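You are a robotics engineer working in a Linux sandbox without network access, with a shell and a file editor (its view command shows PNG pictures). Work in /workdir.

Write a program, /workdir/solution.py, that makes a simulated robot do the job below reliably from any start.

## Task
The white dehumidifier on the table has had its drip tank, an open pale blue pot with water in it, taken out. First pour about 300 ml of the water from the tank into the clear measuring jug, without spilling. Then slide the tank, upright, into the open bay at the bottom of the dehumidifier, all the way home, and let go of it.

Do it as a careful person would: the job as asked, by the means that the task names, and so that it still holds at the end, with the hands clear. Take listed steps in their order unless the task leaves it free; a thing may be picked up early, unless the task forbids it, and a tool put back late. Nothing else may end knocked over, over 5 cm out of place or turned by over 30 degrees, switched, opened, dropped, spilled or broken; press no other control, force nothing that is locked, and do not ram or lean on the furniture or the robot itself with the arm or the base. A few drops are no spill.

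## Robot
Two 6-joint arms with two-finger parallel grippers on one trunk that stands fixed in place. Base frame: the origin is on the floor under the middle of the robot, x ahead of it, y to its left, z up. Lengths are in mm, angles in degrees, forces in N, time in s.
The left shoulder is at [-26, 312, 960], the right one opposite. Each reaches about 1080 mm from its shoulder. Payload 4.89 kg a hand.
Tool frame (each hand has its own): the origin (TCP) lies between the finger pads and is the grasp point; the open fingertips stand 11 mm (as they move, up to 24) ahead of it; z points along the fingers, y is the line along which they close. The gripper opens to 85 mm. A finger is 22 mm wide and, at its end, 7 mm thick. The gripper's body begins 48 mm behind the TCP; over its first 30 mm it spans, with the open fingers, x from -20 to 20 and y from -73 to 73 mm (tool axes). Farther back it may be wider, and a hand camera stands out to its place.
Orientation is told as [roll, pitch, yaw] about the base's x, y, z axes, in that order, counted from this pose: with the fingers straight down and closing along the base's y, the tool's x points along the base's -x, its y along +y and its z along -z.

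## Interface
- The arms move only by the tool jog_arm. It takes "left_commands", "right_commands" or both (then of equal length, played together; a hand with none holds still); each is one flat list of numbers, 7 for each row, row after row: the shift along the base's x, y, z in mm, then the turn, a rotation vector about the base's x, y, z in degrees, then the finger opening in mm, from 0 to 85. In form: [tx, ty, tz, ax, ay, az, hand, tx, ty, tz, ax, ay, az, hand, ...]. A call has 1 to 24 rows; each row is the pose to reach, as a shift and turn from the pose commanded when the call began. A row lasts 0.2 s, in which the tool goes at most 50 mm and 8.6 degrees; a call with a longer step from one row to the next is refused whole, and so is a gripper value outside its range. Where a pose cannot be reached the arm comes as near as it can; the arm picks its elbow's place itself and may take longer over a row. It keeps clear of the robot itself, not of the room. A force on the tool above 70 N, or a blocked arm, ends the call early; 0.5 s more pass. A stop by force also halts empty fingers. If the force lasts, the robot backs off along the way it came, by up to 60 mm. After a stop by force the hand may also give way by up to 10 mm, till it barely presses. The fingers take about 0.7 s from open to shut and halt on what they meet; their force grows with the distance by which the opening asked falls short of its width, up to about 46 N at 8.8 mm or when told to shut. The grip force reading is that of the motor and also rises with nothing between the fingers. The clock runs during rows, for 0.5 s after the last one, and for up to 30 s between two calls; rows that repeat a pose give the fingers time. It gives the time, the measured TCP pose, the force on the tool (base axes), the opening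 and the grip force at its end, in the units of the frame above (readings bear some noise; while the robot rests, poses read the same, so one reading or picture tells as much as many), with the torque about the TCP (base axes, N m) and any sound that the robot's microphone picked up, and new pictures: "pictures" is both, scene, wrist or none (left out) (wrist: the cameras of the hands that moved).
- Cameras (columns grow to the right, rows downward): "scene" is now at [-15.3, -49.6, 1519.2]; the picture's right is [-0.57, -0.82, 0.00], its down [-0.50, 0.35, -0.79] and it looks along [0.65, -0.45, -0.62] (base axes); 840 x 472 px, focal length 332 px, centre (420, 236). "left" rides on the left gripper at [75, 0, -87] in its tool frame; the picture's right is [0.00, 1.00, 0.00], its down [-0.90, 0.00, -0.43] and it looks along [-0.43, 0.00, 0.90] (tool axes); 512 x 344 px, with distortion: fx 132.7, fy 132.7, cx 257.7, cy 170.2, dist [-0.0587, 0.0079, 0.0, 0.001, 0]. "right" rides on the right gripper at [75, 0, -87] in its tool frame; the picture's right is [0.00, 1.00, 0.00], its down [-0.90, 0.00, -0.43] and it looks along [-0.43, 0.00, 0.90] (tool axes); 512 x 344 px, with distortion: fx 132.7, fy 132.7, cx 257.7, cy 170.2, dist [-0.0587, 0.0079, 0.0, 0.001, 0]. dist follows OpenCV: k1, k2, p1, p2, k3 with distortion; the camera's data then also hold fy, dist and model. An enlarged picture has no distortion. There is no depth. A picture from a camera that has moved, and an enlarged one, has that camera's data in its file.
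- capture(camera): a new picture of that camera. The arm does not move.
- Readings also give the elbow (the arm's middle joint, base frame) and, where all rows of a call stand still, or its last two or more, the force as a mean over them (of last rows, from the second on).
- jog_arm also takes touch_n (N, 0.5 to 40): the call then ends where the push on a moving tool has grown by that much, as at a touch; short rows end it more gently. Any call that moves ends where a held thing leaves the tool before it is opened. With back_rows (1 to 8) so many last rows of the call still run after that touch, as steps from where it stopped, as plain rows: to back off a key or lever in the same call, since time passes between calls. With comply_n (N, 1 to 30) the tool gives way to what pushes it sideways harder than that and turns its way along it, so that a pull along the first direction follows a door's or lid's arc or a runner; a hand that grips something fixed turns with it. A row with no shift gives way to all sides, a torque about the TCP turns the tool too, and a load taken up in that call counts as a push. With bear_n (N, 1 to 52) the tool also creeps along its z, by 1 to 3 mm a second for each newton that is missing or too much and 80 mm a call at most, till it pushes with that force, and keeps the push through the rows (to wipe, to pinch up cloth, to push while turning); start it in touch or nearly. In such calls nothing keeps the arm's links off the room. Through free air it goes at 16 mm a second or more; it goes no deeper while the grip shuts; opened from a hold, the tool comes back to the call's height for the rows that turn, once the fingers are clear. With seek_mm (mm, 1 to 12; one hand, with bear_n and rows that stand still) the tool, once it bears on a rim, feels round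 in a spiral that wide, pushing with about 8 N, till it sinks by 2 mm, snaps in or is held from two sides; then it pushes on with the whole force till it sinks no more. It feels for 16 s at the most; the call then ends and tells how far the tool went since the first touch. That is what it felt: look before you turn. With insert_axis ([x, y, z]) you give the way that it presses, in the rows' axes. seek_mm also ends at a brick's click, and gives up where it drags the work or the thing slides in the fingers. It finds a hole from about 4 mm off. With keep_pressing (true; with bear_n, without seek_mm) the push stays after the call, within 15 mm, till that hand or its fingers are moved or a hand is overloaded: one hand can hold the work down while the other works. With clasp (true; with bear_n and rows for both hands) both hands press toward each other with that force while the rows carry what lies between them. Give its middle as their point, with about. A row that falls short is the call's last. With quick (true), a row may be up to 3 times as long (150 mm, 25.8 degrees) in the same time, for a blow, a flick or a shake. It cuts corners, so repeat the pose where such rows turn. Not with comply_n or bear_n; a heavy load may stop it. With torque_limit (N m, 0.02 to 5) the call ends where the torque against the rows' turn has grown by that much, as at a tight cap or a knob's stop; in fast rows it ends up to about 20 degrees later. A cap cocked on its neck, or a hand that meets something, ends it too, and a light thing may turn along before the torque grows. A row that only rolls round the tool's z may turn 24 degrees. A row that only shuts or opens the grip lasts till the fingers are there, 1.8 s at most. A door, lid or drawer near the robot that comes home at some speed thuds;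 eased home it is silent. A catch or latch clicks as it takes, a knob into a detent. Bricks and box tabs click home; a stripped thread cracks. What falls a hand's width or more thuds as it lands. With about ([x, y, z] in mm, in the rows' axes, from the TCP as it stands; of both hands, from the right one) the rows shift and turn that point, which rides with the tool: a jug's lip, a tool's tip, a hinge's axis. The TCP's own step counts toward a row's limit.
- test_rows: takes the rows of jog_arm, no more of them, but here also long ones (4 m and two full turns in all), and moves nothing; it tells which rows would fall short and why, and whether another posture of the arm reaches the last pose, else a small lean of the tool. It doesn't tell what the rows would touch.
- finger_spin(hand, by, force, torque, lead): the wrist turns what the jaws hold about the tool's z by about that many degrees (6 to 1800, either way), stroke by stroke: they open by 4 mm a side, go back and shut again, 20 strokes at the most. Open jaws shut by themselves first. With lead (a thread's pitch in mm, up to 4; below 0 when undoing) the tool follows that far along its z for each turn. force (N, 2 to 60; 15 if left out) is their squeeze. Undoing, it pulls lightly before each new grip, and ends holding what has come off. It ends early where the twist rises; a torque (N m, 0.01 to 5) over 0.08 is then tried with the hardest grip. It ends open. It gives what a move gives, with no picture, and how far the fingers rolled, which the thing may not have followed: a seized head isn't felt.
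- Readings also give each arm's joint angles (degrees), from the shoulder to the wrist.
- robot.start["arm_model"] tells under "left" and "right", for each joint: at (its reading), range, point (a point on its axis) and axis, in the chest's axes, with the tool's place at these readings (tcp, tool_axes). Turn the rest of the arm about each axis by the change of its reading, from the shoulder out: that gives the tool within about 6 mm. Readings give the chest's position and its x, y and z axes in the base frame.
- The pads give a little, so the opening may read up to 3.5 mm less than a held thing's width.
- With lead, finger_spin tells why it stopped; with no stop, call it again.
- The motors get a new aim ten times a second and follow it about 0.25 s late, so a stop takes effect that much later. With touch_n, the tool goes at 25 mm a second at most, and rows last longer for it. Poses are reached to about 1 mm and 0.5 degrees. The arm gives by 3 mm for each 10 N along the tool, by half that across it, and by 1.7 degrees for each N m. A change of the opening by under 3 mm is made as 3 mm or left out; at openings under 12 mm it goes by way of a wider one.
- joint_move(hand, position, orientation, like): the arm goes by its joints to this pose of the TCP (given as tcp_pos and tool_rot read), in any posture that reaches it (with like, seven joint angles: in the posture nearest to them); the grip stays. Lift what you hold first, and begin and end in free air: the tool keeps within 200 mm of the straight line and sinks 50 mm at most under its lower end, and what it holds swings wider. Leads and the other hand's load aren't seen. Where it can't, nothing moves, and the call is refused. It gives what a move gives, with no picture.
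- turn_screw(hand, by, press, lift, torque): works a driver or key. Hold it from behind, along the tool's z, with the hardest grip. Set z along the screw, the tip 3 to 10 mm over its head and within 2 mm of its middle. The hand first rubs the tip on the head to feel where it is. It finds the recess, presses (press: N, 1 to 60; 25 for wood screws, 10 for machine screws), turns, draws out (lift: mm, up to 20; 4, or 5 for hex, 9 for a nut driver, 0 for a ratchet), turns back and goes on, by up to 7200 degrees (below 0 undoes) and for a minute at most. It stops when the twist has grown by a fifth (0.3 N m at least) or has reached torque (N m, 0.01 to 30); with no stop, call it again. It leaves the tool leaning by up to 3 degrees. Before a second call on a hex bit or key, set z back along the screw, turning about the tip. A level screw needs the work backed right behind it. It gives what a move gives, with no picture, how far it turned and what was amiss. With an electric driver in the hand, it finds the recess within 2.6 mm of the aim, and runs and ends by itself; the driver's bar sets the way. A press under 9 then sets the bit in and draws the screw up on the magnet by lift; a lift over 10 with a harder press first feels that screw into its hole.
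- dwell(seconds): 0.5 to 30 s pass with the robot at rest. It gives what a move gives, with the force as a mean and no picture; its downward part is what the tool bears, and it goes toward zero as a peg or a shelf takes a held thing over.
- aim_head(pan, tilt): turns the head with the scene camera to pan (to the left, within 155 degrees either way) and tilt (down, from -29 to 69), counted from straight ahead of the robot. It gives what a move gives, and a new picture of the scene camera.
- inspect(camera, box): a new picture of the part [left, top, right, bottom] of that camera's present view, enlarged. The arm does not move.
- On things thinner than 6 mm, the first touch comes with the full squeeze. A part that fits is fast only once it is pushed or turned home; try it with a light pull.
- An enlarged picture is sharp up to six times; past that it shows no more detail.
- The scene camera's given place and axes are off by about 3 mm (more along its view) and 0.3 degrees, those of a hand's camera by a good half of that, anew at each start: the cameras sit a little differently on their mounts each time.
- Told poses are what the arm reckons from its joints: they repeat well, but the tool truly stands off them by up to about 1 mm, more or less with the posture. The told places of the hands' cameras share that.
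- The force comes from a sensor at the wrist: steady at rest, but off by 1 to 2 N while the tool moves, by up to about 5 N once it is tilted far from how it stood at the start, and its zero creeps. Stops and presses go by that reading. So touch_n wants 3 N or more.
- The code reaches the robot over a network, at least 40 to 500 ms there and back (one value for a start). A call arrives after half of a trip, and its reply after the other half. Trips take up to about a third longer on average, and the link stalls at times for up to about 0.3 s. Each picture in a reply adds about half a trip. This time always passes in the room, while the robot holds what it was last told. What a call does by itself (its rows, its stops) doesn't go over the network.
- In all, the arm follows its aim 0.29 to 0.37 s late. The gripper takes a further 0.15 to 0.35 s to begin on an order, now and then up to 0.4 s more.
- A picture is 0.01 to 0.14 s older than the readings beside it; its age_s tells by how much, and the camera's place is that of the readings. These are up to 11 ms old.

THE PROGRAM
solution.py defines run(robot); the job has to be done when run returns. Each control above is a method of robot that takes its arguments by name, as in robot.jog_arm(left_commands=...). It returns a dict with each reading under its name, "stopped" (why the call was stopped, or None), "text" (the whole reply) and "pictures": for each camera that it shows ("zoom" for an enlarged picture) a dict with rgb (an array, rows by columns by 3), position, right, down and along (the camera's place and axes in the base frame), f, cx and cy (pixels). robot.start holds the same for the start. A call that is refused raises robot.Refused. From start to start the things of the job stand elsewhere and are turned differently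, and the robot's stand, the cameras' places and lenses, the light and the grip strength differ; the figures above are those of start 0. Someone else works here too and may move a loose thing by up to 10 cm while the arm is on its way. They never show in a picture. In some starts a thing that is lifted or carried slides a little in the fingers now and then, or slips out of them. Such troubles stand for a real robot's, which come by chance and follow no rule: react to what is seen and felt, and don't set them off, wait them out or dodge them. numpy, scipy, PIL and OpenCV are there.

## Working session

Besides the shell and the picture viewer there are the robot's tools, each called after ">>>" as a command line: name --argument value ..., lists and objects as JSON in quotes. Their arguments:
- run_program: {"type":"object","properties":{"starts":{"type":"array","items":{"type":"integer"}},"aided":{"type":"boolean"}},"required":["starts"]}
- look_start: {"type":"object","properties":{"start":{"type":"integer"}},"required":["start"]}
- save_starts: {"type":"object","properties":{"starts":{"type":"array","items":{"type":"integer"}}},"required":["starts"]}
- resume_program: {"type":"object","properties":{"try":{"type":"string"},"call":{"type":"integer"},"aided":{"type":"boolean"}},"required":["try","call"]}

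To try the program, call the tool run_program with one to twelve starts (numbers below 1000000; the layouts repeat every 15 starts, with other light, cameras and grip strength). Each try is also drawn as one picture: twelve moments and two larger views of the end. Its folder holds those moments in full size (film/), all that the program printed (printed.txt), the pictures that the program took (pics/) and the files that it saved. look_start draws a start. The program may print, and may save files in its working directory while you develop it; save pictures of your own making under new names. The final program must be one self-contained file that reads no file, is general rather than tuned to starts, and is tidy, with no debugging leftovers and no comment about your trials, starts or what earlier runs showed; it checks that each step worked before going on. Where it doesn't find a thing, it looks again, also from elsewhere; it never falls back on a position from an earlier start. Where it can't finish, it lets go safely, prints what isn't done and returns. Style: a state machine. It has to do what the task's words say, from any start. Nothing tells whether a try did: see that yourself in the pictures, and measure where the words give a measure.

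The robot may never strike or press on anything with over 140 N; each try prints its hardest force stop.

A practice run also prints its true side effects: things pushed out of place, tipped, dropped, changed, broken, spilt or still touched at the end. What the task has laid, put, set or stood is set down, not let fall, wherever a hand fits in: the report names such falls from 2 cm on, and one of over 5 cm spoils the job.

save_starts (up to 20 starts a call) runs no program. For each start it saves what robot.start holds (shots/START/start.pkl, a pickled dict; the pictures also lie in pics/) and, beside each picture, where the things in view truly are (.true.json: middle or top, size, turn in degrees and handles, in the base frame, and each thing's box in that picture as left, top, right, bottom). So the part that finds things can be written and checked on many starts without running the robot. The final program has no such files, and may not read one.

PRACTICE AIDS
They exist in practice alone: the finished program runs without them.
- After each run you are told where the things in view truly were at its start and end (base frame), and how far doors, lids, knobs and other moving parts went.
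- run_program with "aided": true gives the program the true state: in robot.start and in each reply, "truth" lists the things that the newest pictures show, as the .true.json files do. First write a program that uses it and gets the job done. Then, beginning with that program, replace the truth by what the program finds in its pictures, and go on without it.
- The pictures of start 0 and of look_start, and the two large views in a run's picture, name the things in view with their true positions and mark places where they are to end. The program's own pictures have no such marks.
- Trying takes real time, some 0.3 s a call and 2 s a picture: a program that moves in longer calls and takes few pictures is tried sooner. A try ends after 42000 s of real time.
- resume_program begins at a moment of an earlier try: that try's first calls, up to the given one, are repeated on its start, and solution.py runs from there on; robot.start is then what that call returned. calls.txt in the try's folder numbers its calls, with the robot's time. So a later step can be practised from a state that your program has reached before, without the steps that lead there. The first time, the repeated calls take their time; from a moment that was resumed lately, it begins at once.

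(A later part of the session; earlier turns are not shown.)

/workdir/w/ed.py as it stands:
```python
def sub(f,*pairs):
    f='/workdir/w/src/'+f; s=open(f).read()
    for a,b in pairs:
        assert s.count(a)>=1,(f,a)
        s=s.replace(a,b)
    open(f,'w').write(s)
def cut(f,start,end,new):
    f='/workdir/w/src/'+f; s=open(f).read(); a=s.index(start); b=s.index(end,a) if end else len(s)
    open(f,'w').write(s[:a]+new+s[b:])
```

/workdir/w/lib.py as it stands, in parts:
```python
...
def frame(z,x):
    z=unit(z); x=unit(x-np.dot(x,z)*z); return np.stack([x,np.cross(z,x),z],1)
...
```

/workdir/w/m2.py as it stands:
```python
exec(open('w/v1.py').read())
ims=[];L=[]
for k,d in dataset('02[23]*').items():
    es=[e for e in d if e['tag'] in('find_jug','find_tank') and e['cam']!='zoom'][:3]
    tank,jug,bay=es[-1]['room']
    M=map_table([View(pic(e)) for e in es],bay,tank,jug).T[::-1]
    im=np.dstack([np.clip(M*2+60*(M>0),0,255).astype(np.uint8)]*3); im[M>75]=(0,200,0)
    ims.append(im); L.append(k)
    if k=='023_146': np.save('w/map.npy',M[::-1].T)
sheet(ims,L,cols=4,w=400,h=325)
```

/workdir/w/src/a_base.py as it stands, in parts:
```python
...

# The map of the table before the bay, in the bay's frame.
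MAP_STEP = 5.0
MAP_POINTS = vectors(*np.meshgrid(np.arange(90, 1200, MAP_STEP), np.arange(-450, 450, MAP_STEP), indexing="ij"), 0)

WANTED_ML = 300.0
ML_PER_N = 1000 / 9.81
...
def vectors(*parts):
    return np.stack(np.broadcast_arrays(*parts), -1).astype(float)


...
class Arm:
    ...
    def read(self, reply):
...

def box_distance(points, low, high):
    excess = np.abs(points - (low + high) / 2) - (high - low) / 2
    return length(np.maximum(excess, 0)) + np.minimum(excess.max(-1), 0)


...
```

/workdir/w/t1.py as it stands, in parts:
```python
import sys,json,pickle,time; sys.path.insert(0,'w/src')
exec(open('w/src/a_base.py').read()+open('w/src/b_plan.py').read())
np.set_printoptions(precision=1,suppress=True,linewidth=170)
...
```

View /workdir/w/a.png

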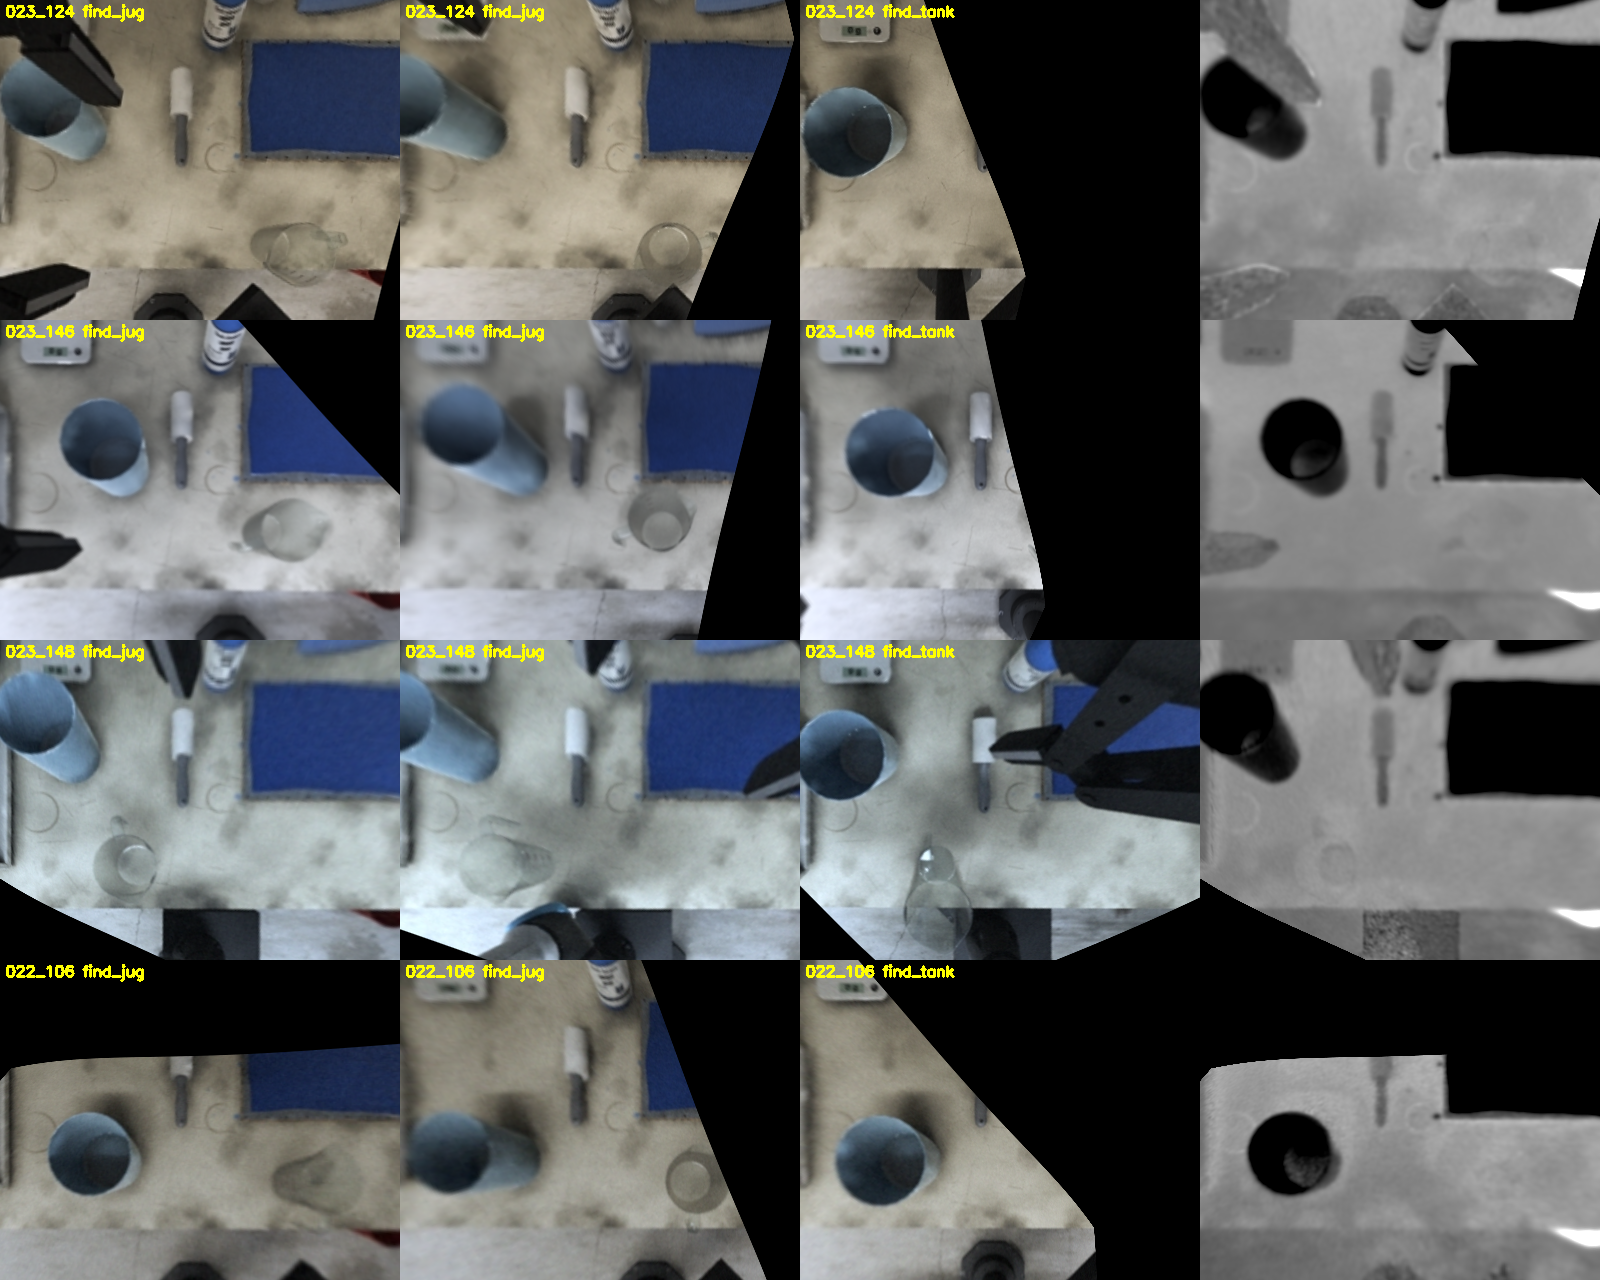

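```bash
cd /workdir; cat > w/t.py <<'EOF'
exec(open('w/ed.py').read())
M='''# The map of the table before the bay, in the bay's frame.
MAP_STEP = 5.0
MAP_POINTS = vectors(*np.meshgrid(np.arange(90, 1200, MAP_STEP), np.arange(-450, 450, MAP_STEP), indexing="ij"), 0)

'''
sub('a_base.py',(M,''),('def box_distance',M+'\ndef box_distance'))
EOF
python3 w/t.py; python3 w/m2.py
```

```text
(no output)
```

View /workdir/w/a.png

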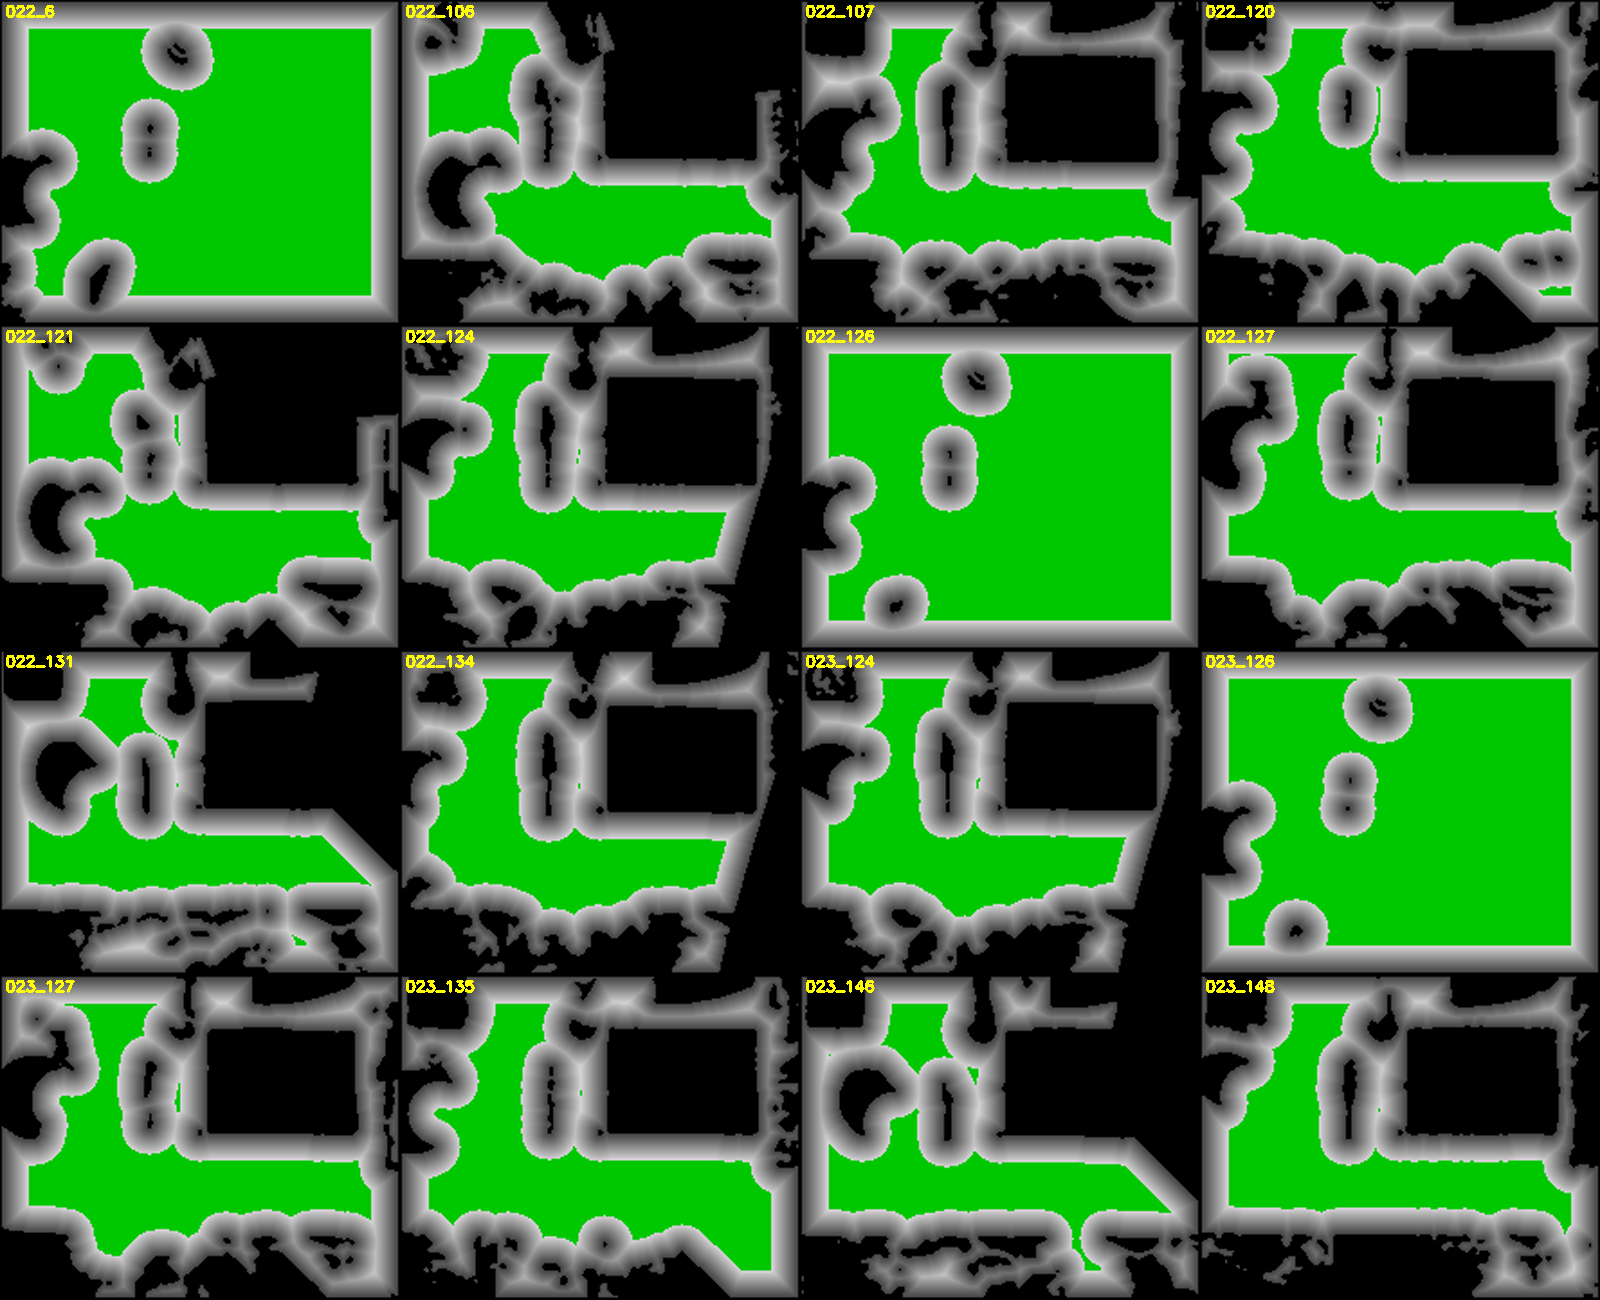

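```bash
cd /workdir && ls -la . w w/src keep && wc -l w/src/*.py && cat w/build.sh && cat w/src/a_base.py
```

```text
.:
total 108
drwxr-xr-x 10 agent agent  4096 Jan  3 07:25 .
drwxr-xr-x 22 root  root   4096 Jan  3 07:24 ..
drwxr-xr-x  2 agent agent  4096 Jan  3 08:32 __pycache__
drwxr-xr-x  2 agent agent  4096 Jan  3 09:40 data
drwxr-xr-x  7 agent agent  4096 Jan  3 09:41 keep
drwxr-xr-x  2 agent agent  4096 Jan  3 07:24 pics
drwxr-xr-x 82 agent agent  4096 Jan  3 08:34 runs
drwxr-xr-x 37 agent agent  4096 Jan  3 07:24 shots
-rw-r--r--  1 agent agent 67057 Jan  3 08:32 solution.py
drwxr-xr-x  3 agent agent  4096 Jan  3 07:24 start0
drwxr-xr-x  3 agent agent  4096 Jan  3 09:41 w

keep:
total 28
drwxr-xr-x  7 agent agent 4096 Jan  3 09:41 .
drwxr-xr-x 10 agent agent 4096 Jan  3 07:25 ..
drwxr-xr-x  2 agent agent 4096 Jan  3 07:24 013
drwxr-xr-x  2 agent agent 4096 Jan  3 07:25 src_020
drwxr-xr-x  2 agent agent 4096 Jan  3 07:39 src_021b
drwxr-xr-x  2 agent agent 4096 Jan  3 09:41 src_023
drwxr-xr-x  2 agent agent 4096 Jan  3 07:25 src_aided

w:
total 13664
drwxr-xr-x  3 agent agent    4096 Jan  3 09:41 .
drwxr-xr-x 10 agent agent    4096 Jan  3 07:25 ..
-rw-r--r--  1 agent agent 1310257 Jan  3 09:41 a.png
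-rw-r--r--  1 agent agent 2416796 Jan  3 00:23 b.png
-rwxr-xr-x  1 agent agent     350 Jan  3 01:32 build.sh
-rw-r--r--  1 agent agent    1610 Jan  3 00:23 ds.py
-rw-r--r--  1 agent agent     465 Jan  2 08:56 e1.py
-rw-r--r--  1 agent agent     851 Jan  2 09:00 e2.py
-rw-r--r--  1 agent agent    2054 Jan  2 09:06 e3.py
-rw-r--r--  1 agent agent    1389 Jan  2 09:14 e4.py
-rw-r--r--  1 agent agent    1642 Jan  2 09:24 e5.py
-rw-r--r--  1 agent agent     334 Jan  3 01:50 ed.py
-rw-r--r--  1 agent agent     825 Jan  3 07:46 f0.txt
-rw-r--r--  1 agent agent    1155 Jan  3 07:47 f1.txt
-rw-r--r--  1 agent agent    3093 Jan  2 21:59 fake.py
-rw-r--r--  1 agent agent    4145 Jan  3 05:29 fake2.py
-rw-r--r--  1 agent agent    4032 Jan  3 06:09 fake_out.txt
-rw-r--r--  1 agent agent     689 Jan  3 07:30 h1.py
-rw-r--r--  1 agent agent     489 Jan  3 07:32 h2.py
-rw-r--r--  1 agent agent     975 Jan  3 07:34 h3.py
-rw-r--r--  1 agent agent     516 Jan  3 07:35 h4.py
-rw-r--r--  1 agent agent     691 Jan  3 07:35 h5.py
-rw-r--r--  1 agent agent    1077 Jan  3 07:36 h6.py
-rw-r--r--  1 agent agent     750 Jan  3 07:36 h7.py
-rw-r--r--  1 agent agent     602 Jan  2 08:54 k0.py
-rw-r--r--  1 agent agent     447 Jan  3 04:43 l1.py
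-rw-r--r--  1 agent agent     405 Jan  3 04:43 l2.py
-rw-r--r--  1 agent agent    1193 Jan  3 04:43 l3.py
-rw-r--r--  1 agent agent    1447 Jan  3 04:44 l4.py
-rw-r--r--  1 agent agent     608 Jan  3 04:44 l5.py
-rw-r--r--  1 agent agent    1582 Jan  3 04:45 l6.py
-rw-r--r--  1 agent agent     967 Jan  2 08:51 lay.py
-rw-r--r--  1 agent agent    6266 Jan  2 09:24 lib.py
-rw-r--r--  1 agent agent 2419319 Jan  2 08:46 m0.png
-rw-r--r--  1 agent agent 2497262 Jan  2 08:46 m1.png
-rw-r--r--  1 agent agent     688 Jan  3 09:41 m1.py
-rw-r--r--  1 agent agent 2610438 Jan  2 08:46 m2.png
-rw-r--r--  1 agent agent     466 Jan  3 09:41 m2.py
-rw-r--r--  1 agent agent 2208703 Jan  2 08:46 m3.png
-rw-r--r--  1 agent agent  319808 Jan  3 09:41 map.npy
-rw-r--r--  1 agent agent    1396 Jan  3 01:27 p1.py
-rw-r--r--  1 agent agent     686 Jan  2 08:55 sheet.py
drwxr-xr-x  2 agent agent    4096 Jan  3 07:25 src
-rw-r--r--  1 agent agent     297 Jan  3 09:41 t.py
-rw-r--r--  1 agent agent     733 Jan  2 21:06 t1.py
-rw-r--r--  1 agent agent     661 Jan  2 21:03 t2.py
-rw-r--r--  1 agent agent    1342 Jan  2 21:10 t3.py
-rw-r--r--  1 agent agent     391 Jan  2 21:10 t4.py
-rw-r--r--  1 agent agent     668 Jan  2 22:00 t5.py
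-rw-r--r--  1 agent agent    1144 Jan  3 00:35 v1.py
-rw-r--r--  1 agent agent    1310 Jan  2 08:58 vis.py
-rw-r--r--  1 agent agent    1100 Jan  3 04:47 wd.py

w/src:
total 100
drwxr-xr-x 2 agent agent  4096 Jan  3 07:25 .
drwxr-xr-x 3 agent agent  4096 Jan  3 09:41 ..
-rw-r--r-- 1 agent agent 16417 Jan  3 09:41 a_base.py
-rw-r--r-- 1 agent agent 12072 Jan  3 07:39 b_plan.py
-rw-r--r-- 1 agent agent  4666 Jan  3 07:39 c_view.py
-rw-r--r-- 1 agent agent 12289 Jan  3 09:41 d_find.py
-rw-r--r-- 1 agent agent 16748 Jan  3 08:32 e_job.py
-rw-r--r-- 1 agent agent  5111 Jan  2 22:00 z_dev1.py
-rw-r--r-- 1 agent agent  5826 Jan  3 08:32 z_dev2.py
  350 w/src/a_base.py
  215 w/src/b_plan.py
   92 w/src/c_view.py
  253 w/src/d_find.py
  355 w/src/e_job.py
   78 w/src/z_dev1.py
   88 w/src/z_dev2.py
 1431 total
#!/bin/sh
# usage: build.sh final|dry|wet
cd /workdir; cat w/src/a_base.py w/src/b_plan.py w/src/c_view.py w/src/d_find.py w/src/e_job.py > solution.py
[ "$1" = final ] || { cat w/src/z_dev2.py >> solution.py; [ "$1" = dry ] && echo 'DRY=True' >> solution.py || echo 'DRY=False' >> solution.py; }
python3 -m py_compile solution.py; wc -l solution.py
"""Pour 300 ml from the dehumidifier's tank into the measuring jug, then slide the tank home.

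The hand cameras find the tank, the jug and the dehumidifier. One hand pinches the tank's wall and
pours in a few goes, reading the jug's level in between. It then takes the tank anew with a leaning
pinch, which fits under the bay's ceiling, stands it in the bay's mouth and pushes it to the back wall.
Lengths are in mm, angles in degrees, forces in N; poses are 4 x 4 matrices in the base frame.
"""
import itertools

import cv2
import numpy as np
from scipy.ndimage import distance_transform_edt, map_coordinates, median_filter, uniform_filter1d
from scipy.sparse import coo_matrix
from scipy.sparse.csgraph import dijkstra
from scipy.spatial import cKDTree
from scipy.spatial.transform import Rotation, Slerp

X, Y, Z = np.eye(3)

# The tank's frame lies in the middle of its rim, with x toward the place where it is pinched.
TANK_RIM, TANK_FOOT, TANK_HEIGHT, TANK_TAPER = 74.5, 66.5, 160.0, 3.0
TANK_WEIGHT = 1.2

# The jug's radii and height, and how far its handle stands out from its axis.
JUG_RIM, JUG_FOOT, JUG_HEIGHT, JUG_HANDLE = 59.0, 48.0, 145.0, 96.0
# Its inside: the radius of its floor, how the radius grows with the height, and the floor's depth under the rim.
JUG_BORE, JUG_FLARE, JUG_DEPTH = 47.6, 0.076, 142.0

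# The bay's frame lies on the table under the middle of the bay, with x out of its mouth.
BAY_DEPTH, BAY_WIDTH, BAY_FLOOR, BAY_CEILING = 85.0, 156.0, 30.0, 250.0
CASE_BACK, CASE_WIDTH, CASE_TOP = -155.0, 170.0, 500.0
CASE_BOXES = np.array([
    [[CASE_BACK, -CASE_WIDTH, BAY_CEILING], [BAY_DEPTH, CASE_WIDTH, CASE_TOP]],
    [[CASE_BACK, -CASE_WIDTH, 0], [BAY_DEPTH, CASE_WIDTH, BAY_FLOOR]],
    [[CASE_BACK, -CASE_WIDTH, 0], [BAY_DEPTH, -BAY_WIDTH, CASE_TOP]],
    [[CASE_BACK, BAY_WIDTH, 0], [BAY_DEPTH, CASE_WIDTH, CASE_TOP]],
    [[CASE_BACK, -CASE_WIDTH, 0], [-BAY_DEPTH, CASE_WIDTH, CASE_TOP]],
    [[0, -160, 300], [103, 20, 480]],       # fan grille
    [[0, 60, 335], [115, 120, 395]],        # dial
])

WANTED_ML = 300.0
ML_PER_N = 1000 / 9.81
CARRY_HEIGHT = 70.0


class Trouble(Exception):
    """A step did not work; the state machine decides how to go on."""


class Slip(Trouble):
    """The tank has slid too far in the fingers, or out of them."""


# ---------------------------------------------------------------------------------- geometry

def unit(v):
    v = np.asarray(v, float)
    return v / np.maximum(np.linalg.norm(v, axis=-1, keepdims=True), 1e-9)


def vectors(*parts):
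    return np.stack(np.broadcast_arrays(*parts), -1).astype(float)


def combinations(*choices):
    """Every combination of the choices, as one flat array for each of them."""
    return [grid.ravel() for grid in np.meshgrid(*choices, indexing="ij")]


def shift(offset):
    offset = np.asarray(offset, float)
    pose = np.tile(np.eye(4), offset.shape[:-1] + (1, 1))
    pose[..., :3, 3] = offset
    return pose


def turn(axis, degrees):
    angle = np.radians(np.asarray(degrees, float))[..., None, None]
    cross = np.zeros((4, 4))
    cross[:3, :3] = np.cross(np.eye(3), axis)
    return np.eye(4) + np.sin(angle) * cross + (1 - np.cos(angle)) * (cross @ cross)


def place(pose):
    return pose[..., :3, 3]


def apply(pose, points):
    return points @ np.swapaxes(pose[..., :3, :3], -1, -2) + place(pose)[..., None, :]


def bearing(v):
    return np.degrees(np.arctan2(v[..., 1], v[..., 0]))


def heading(degrees):
    return vectors(np.cos(np.radians(degrees)), np.sin(np.radians(degrees)), 0)


def wrap(degrees):
    return (degrees + 180) % 360 - 180


def length(v):
    return np.linalg.norm(v, axis=-1)


def angle_between(a, b):
    """The angle by which two poses are turned against each other."""
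    trace = np.sum(a[..., :3, :3] * b[..., :3, :3], (-1, -2))
    return np.degrees(np.arccos(np.clip((trace - 1) / 2, -1, 1)))


def tilt_of(pose):
    return np.degrees(np.arccos(np.clip(pose[..., 2, 2], -1, 1)))


def ring(radius, z, count):
    return radius * heading(np.arange(count) * 360 / count) + z * Z


# -------------------------------------------------------------------------------------- arms

JOINT_RANGE = np.array([[-170, -70, 8, -60, 22, -172], [170, 110, 155, 265, 152, 172]], float)
CAMERA = np.array([75.0, 0.0, -87.0])
LINK_RADII = np.array([65] * 5 + [62, 52, 46, 44, 44] + [42] * 6, float)
TANK_POINTS = np.vstack([ring(TANK_RIM, 0, 12), ring(71, -80, 12), ring(TANK_FOOT, -TANK_HEIGHT, 12)])


def hand_balls(opening):
    """Balls (x, y, z, radius) in the tool's frame that cover the hand; the finger pads come first."""
    half, reach = opening / 2 + 4, 13 - opening * 0.14
    balls = [[0, s * half, z, 11] for z in (reach, reach - 16) for s in (1, -1)]
    balls += [[0, s * y, z, r] for s in (1, -1) for y, z, r in (
        (half + 8, -28, 14), (40 + opening * 0.16, -48, 20), (43 + opening * 0.13, -68, 20), (38, -90, 20))]
    balls += [[0, 0, -z, 39] for z in (85, 110, 135, 165, 200)] + [[0, 0, -260, 45]]
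    return np.array(balls + [[79, 0, -97, 25], [50, 0, -105, 20], [-38, 0, -97, 25]], float)


class Arm:
    """One arm: its kinematics, its latest readings and its moves."""

    def __init__(self, robot, name):
        self.robot, self.name = robot, name
        self.side = 1 if name == "right" else -1
        self.pan = np.array([60.0, -420.0 * self.side, 960.0])
        self.flange = np.eye(4)
        self.flange[:3, :3] = [[-1, 0, 0], [0, 0, self.side], [0, self.side, 0]]
        self.read(robot.start)
        self.asked_opening = 85.0 if self.opening > 60 else 0.0

    def read(self, reply):
        self.pose = shift(reply[self.name + "_tcp_pos"])
        rotation = Rotation.from_euler("xyz", reply[self.name + "_tool_rot"], degrees=True)
        self.pose[:3, :3] = rotation.as_matrix() @ np.diag([-1.0, 1.0, -1.0])
        self.joints = np.delete(reply[self.name + "_joint angles"], 2)
        self.opening = reply[self.name + "_opening"]
        self.load = -reply.get(self.name + "_mean force", reply[self.name + "_force"])[2]
        self.time = reply["time"]

    def forward(self, q):
        """The tool's pose and points along the links at these joint angles."""
        s = self.side
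        shoulder = shift(self.pan) @ turn(Z, s * q[..., 0]) @ turn(Y, q[..., 1])
        elbow = shoulder @ shift([0, 7 * s, 425]) @ turn(Y, q[..., 2])
        wrist = elbow @ shift([0, 0, 392]) @ turn(Y, -q[..., 3])
        tool = (wrist @ shift([100, 127 * s, 0]) @ turn(X, -s * q[..., 4]) @ turn(Y, q[..., 5])
                @ self.flange @ shift([0, 0, 242]))
        links = [apply(shoulder, vectors(0, 138 * s, np.linspace(0, 425, 5))),
                 apply(elbow, vectors(0, 0, np.linspace(0, 392, 6)[:5])),
                 apply(wrist, vectors([0, 0, 0, -18, 40, 100], s * np.array([-18, 35, 85, 127, 127, 127]), 0))]
        return tool, np.concatenate(links, -2)

    def inverse(self, pose):
        """Joint angles for these poses with the elbow up, and the degrees left to the nearest limit."""
        s = self.side
        wrist = place(pose) - 242 * pose[..., :3, 2] - self.pan
        out = np.sqrt(np.maximum(wrist[..., 0] ** 2 + wrist[..., 1] ** 2 - 134 ** 2, 0))
        pan = bearing(wrist) - np.degrees(np.arctan2(134 * s, out))
        m = turn(Z, -pan) @ pose @ self.flange.T
        pitch = np.arctan2(-s * m[..., 0, 1], -s * m[..., 2, 1])
        x, z = out - 100 * np.cos(pitch), wrist[..., 2] + 100 * np.sin(pitch)
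        cosine = np.clip((x * x + z * z - 425 ** 2 - 392 ** 2) / (2 * 425 * 392), -1, 1)
        elbow = np.arccos(cosine)
        lift = np.arctan2(x, z) - np.arctan2(392 * np.sin(elbow), 425 + 392 * cosine)
        q = np.degrees(vectors(s * np.radians(pan), lift, elbow, lift + elbow - pitch,
                               np.arccos(np.clip(m[..., 1, 1], -1, 1)),
                               np.arctan2(-s * m[..., 1, 0], s * m[..., 1, 2])))
        middle = JOINT_RANGE.mean(0)
        q = middle + wrap(q - middle)
        slack = np.minimum(q - JOINT_RANGE[0], JOINT_RANGE[1] - q).min(-1)
        return q, np.minimum(slack, (out - 110) / 4)

    def swing(self, poses, other):
        """How far the busiest joint turns between each of the poses and the other pose."""
        return np.abs(self.inverse(poses)[0] - self.inverse(other)[0]).max(-1)

    def balls(self, q, opening):
        """Centres and radii of balls that cover the arm and its hand."""
        tool, links = self.forward(q)
        hand = hand_balls(opening)
        return np.concatenate([links, apply(tool, hand[:, :3])], -2), np.append(LINK_RADII, hand[:, 3])

    def rows(self, poses, **options):
        """Plays one call of rows; returns why it was stopped, if it was."""
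        turns = Rotation.from_matrix(poses[:, :3, :3] @ self.pose[:3, :3].T).as_rotvec(degrees=True)
        table = np.column_stack([place(poses) - place(self.pose), turns, [self.asked_opening] * len(poses)])
        reply = self.robot.jog_arm(**{self.name + "_commands": table.ravel().tolist()}, pictures="none", **options)
        self.read(reply)
        return reply["stopped"]

    def follow(self, path, mm=40.0, degrees=7.0, touch=None):
        """Moves through the poses, at most so far a row. With touch, returns whether it touched."""
        path = np.concatenate([self.pose[None], np.reshape(path, (-1, 4, 4))])
        steps = np.maximum(length(np.diff(place(path), axis=0)) / mm, angle_between(path[1:], path[:-1]) / degrees)
        along = np.append(0, np.cumsum(steps + 1e-6))
        marks = np.linspace(0, along[-1], int(np.ceil(along[-1])) + 1)[1:]
        poses = shift(vectors(*[np.interp(marks, along, column) for column in place(path).T]))
        poses[:, :3, :3] = Slerp(along, Rotation.from_matrix(path[:, :3, :3]))(marks).as_matrix()
        for part in np.array_split(poses, -(-len(poses) // 24)):
            stopped = self.rows(part, **({"touch_n": touch} if touch else {}))
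            if stopped and "left the tool" in stopped:
                raise Slip("the tank has slipped out of the fingers")
            if stopped and touch:
                return True
            if stopped:
                raise Trouble(f"the {self.name} arm was stopped: {stopped}")
            if length(place(part[-1]) - place(self.pose)) > 12 or angle_between(part[-1], self.pose) > 4:
                raise Trouble(f"the {self.name} arm fell short of its aim")
        return False

    def grip(self, opening):
        self.asked_opening = opening
        self.rows(self.pose[None])

    def rest(self, seconds):
        self.read(self.robot.dwell(seconds=seconds))

    def weigh(self, pose, count):
        """The mean load at a pose. The sensor settles anew after each move, so the hand bobs in between."""
        loads = []
        for _ in range(count):
            if self.rows(np.array([shift(6 * Z) @ pose] + [pose] * 7)):
                raise Trouble("weighing was cut short")
            loads.append(self.load)
        return float(np.mean(loads))


# ------------------------------------------------------------------------------------- room

# The map of the table before the bay, in the bay's frame.
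MAP_STEP = 5.0
MAP_POINTS = vectors(*np.meshgrid(np.arange(90, 1200, MAP_STEP), np.arange(-450, 450, MAP_STEP), indexing="ij"), 0)


def box_distance(points, low, high):
    excess = np.abs(points - (low + high) / 2) - (high - low) / 2
    return length(np.maximum(excess, 0)) + np.minimum(excess.max(-1), 0)


def post_distance(points, top, radius):
    """Distance to an upright cylinder that reaches from far below up to the point top."""
    aside, above = length(points[..., :2] - top[:2]) - radius, points[..., 2] - top[2]
    return np.hypot(np.maximum(aside, 0), np.maximum(above, 0)) + np.minimum(np.maximum(aside, above), 0)


class Room:
    """What is known of the things on the table, and how far the robot stays from them."""

    def __init__(self, arms):
        self.arms = arms
        self.tank = None        # middle of the tank's rim where it last stood
        self.jug = None         # middle of the jug's rim
        self.bay = None         # pose of the bay

    @property
    def table(self):
        return self.tank[2] - TANK_HEIGHT if self.bay is None else self.bay[2, 3]

    def in_bay_frame(self, points):
        return (points - place(self.bay)) @ self.bay[:3, :3]

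    def in_bay(self, rims):
        """Whether a tank with its rim there would stand on the bay's floor."""
        return self.in_bay_frame(rims)[..., 0] < BAY_DEPTH

    def rim_height(self, rims):
        return self.table + TANK_HEIGHT + BAY_FLOOR * self.in_bay(rims)

    def rearward(self, points):
        """How far points lie behind the bay's middle line, as seen from the robot."""
        return -np.sign(self.in_bay_frame(np.zeros(3))[1]) * self.in_bay_frame(points)[..., 1]

    def distance(self, points, clutter):
        """Distance to the table and to what stands on it; clutter is the height left to unknown things."""
        if self.bay is None:
            away, height = length(points[..., :2]), points[..., 2]
            return np.min([np.maximum(680 - away, height - 1390), 900 - away, height - 1100], 0)
        local = self.in_bay_frame(points)
        parts = [local[..., 2] - clutter, max(250, self.rearward(self.tank) + 170) - self.rearward(points)]
        parts += [box_distance(local, low, high) for low, high in CASE_BOXES]
        if self.jug is None:
            parts.append(local[..., 2] - 220)
        return np.min(parts, 0)

    def clearance(self, arm, q, opening, hold=None, low=False, ignore=()):
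        """The least gap between the arm, with the tank if it holds it, and everything else."""
        points, radii = arm.balls(q, opening)
        count = len(LINK_RADII)
        margins = np.where(np.arange(len(radii)) < count, 15.0, 0.0)
        clutter = np.where((margins == 0) & low, 0.0, 55.0)
        if hold is not None:
            tank = apply(arm.forward(q)[0] @ np.linalg.inv(hold), TANK_POINTS)
            points = np.concatenate([points, tank], -2)
            radii, margins = np.pad(radii, (0, len(TANK_POINTS))), np.pad(margins, (0, len(TANK_POINTS)))
            clutter = np.append(clutter, [-100.0 if low else 40.0] * len(TANK_POINTS))
        points, radii, margins, clutter, own = points[..., 3:, :], radii[3:], margins[3:], clutter[3:], points
        gaps = np.minimum(self.distance(points, clutter), post_distance(points, np.array([-80, 0, 1650]), 80))
        if self.jug is not None:
            near = post_distance(points, self.jug, JUG_HANDLE + 10)
            if "jug" in ignore:
                near[..., -len(TANK_POINTS):] = np.inf
            gaps = np.minimum(gaps, near)
        if hold is None and self.tank is not None and "tank" not in ignore:
            gaps = np.minimum(gaps, post_distance(points, self.tank, TANK_RIM + 5))
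        other = next(a for a in self.arms if a is not arm)
        centres, sizes = other.balls(other.joints, 85)
        for centre, size in zip(centres[2:count:2], sizes[2:count:2]):
            gaps = np.minimum(gaps, length(points - centre) - size - 35)
        gaps = np.minimum(gaps, length(points - apply(other.pose, -80 * Z[None])[0]) - 130)
        gaps = (gaps - radii - margins).min(-1)
        if hold is not None:
            front_line = min(self.rearward(self.tank), self.rearward(self.jug), -CASE_WIDTH)
            gaps = np.minimum(gaps, 24 + (self.rearward(tank.mean(-2)) - front_line) / 8)
        front, front_radii = points[..., count - 3:, :], radii[count - 3:]
        for k in range(9):
            gaps = np.minimum(gaps, (length(front - own[..., k, None, :]) - front_radii).min(-1) - LINK_RADII[k])
        return np.minimum(gaps, (post_distance(front, arm.pan + 70 * Z, 90) - front_radii).min(-1))

    def margin(self, arm, paths, opening, **options):
        """How much room each tool pose of each path leaves, to things and to the joints' limits."""
        q, slack = arm.inverse(paths)
        margin = np.where(slack > -7, 4 + 2 * slack, -1000.0)
        margin[np.abs(np.diff(q, axis=1)).max((1, 2), initial=0) > 60] = -1000.0
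        usable = np.flatnonzero(margin.min(1) > -1000)
        for part in np.array_split(usable, 1 + len(usable) * paths.shape[1] // 3000):
            if len(part):
                margin[part] = np.minimum(margin[part], self.clearance(arm, q[part], opening, **options))
        return margin
```

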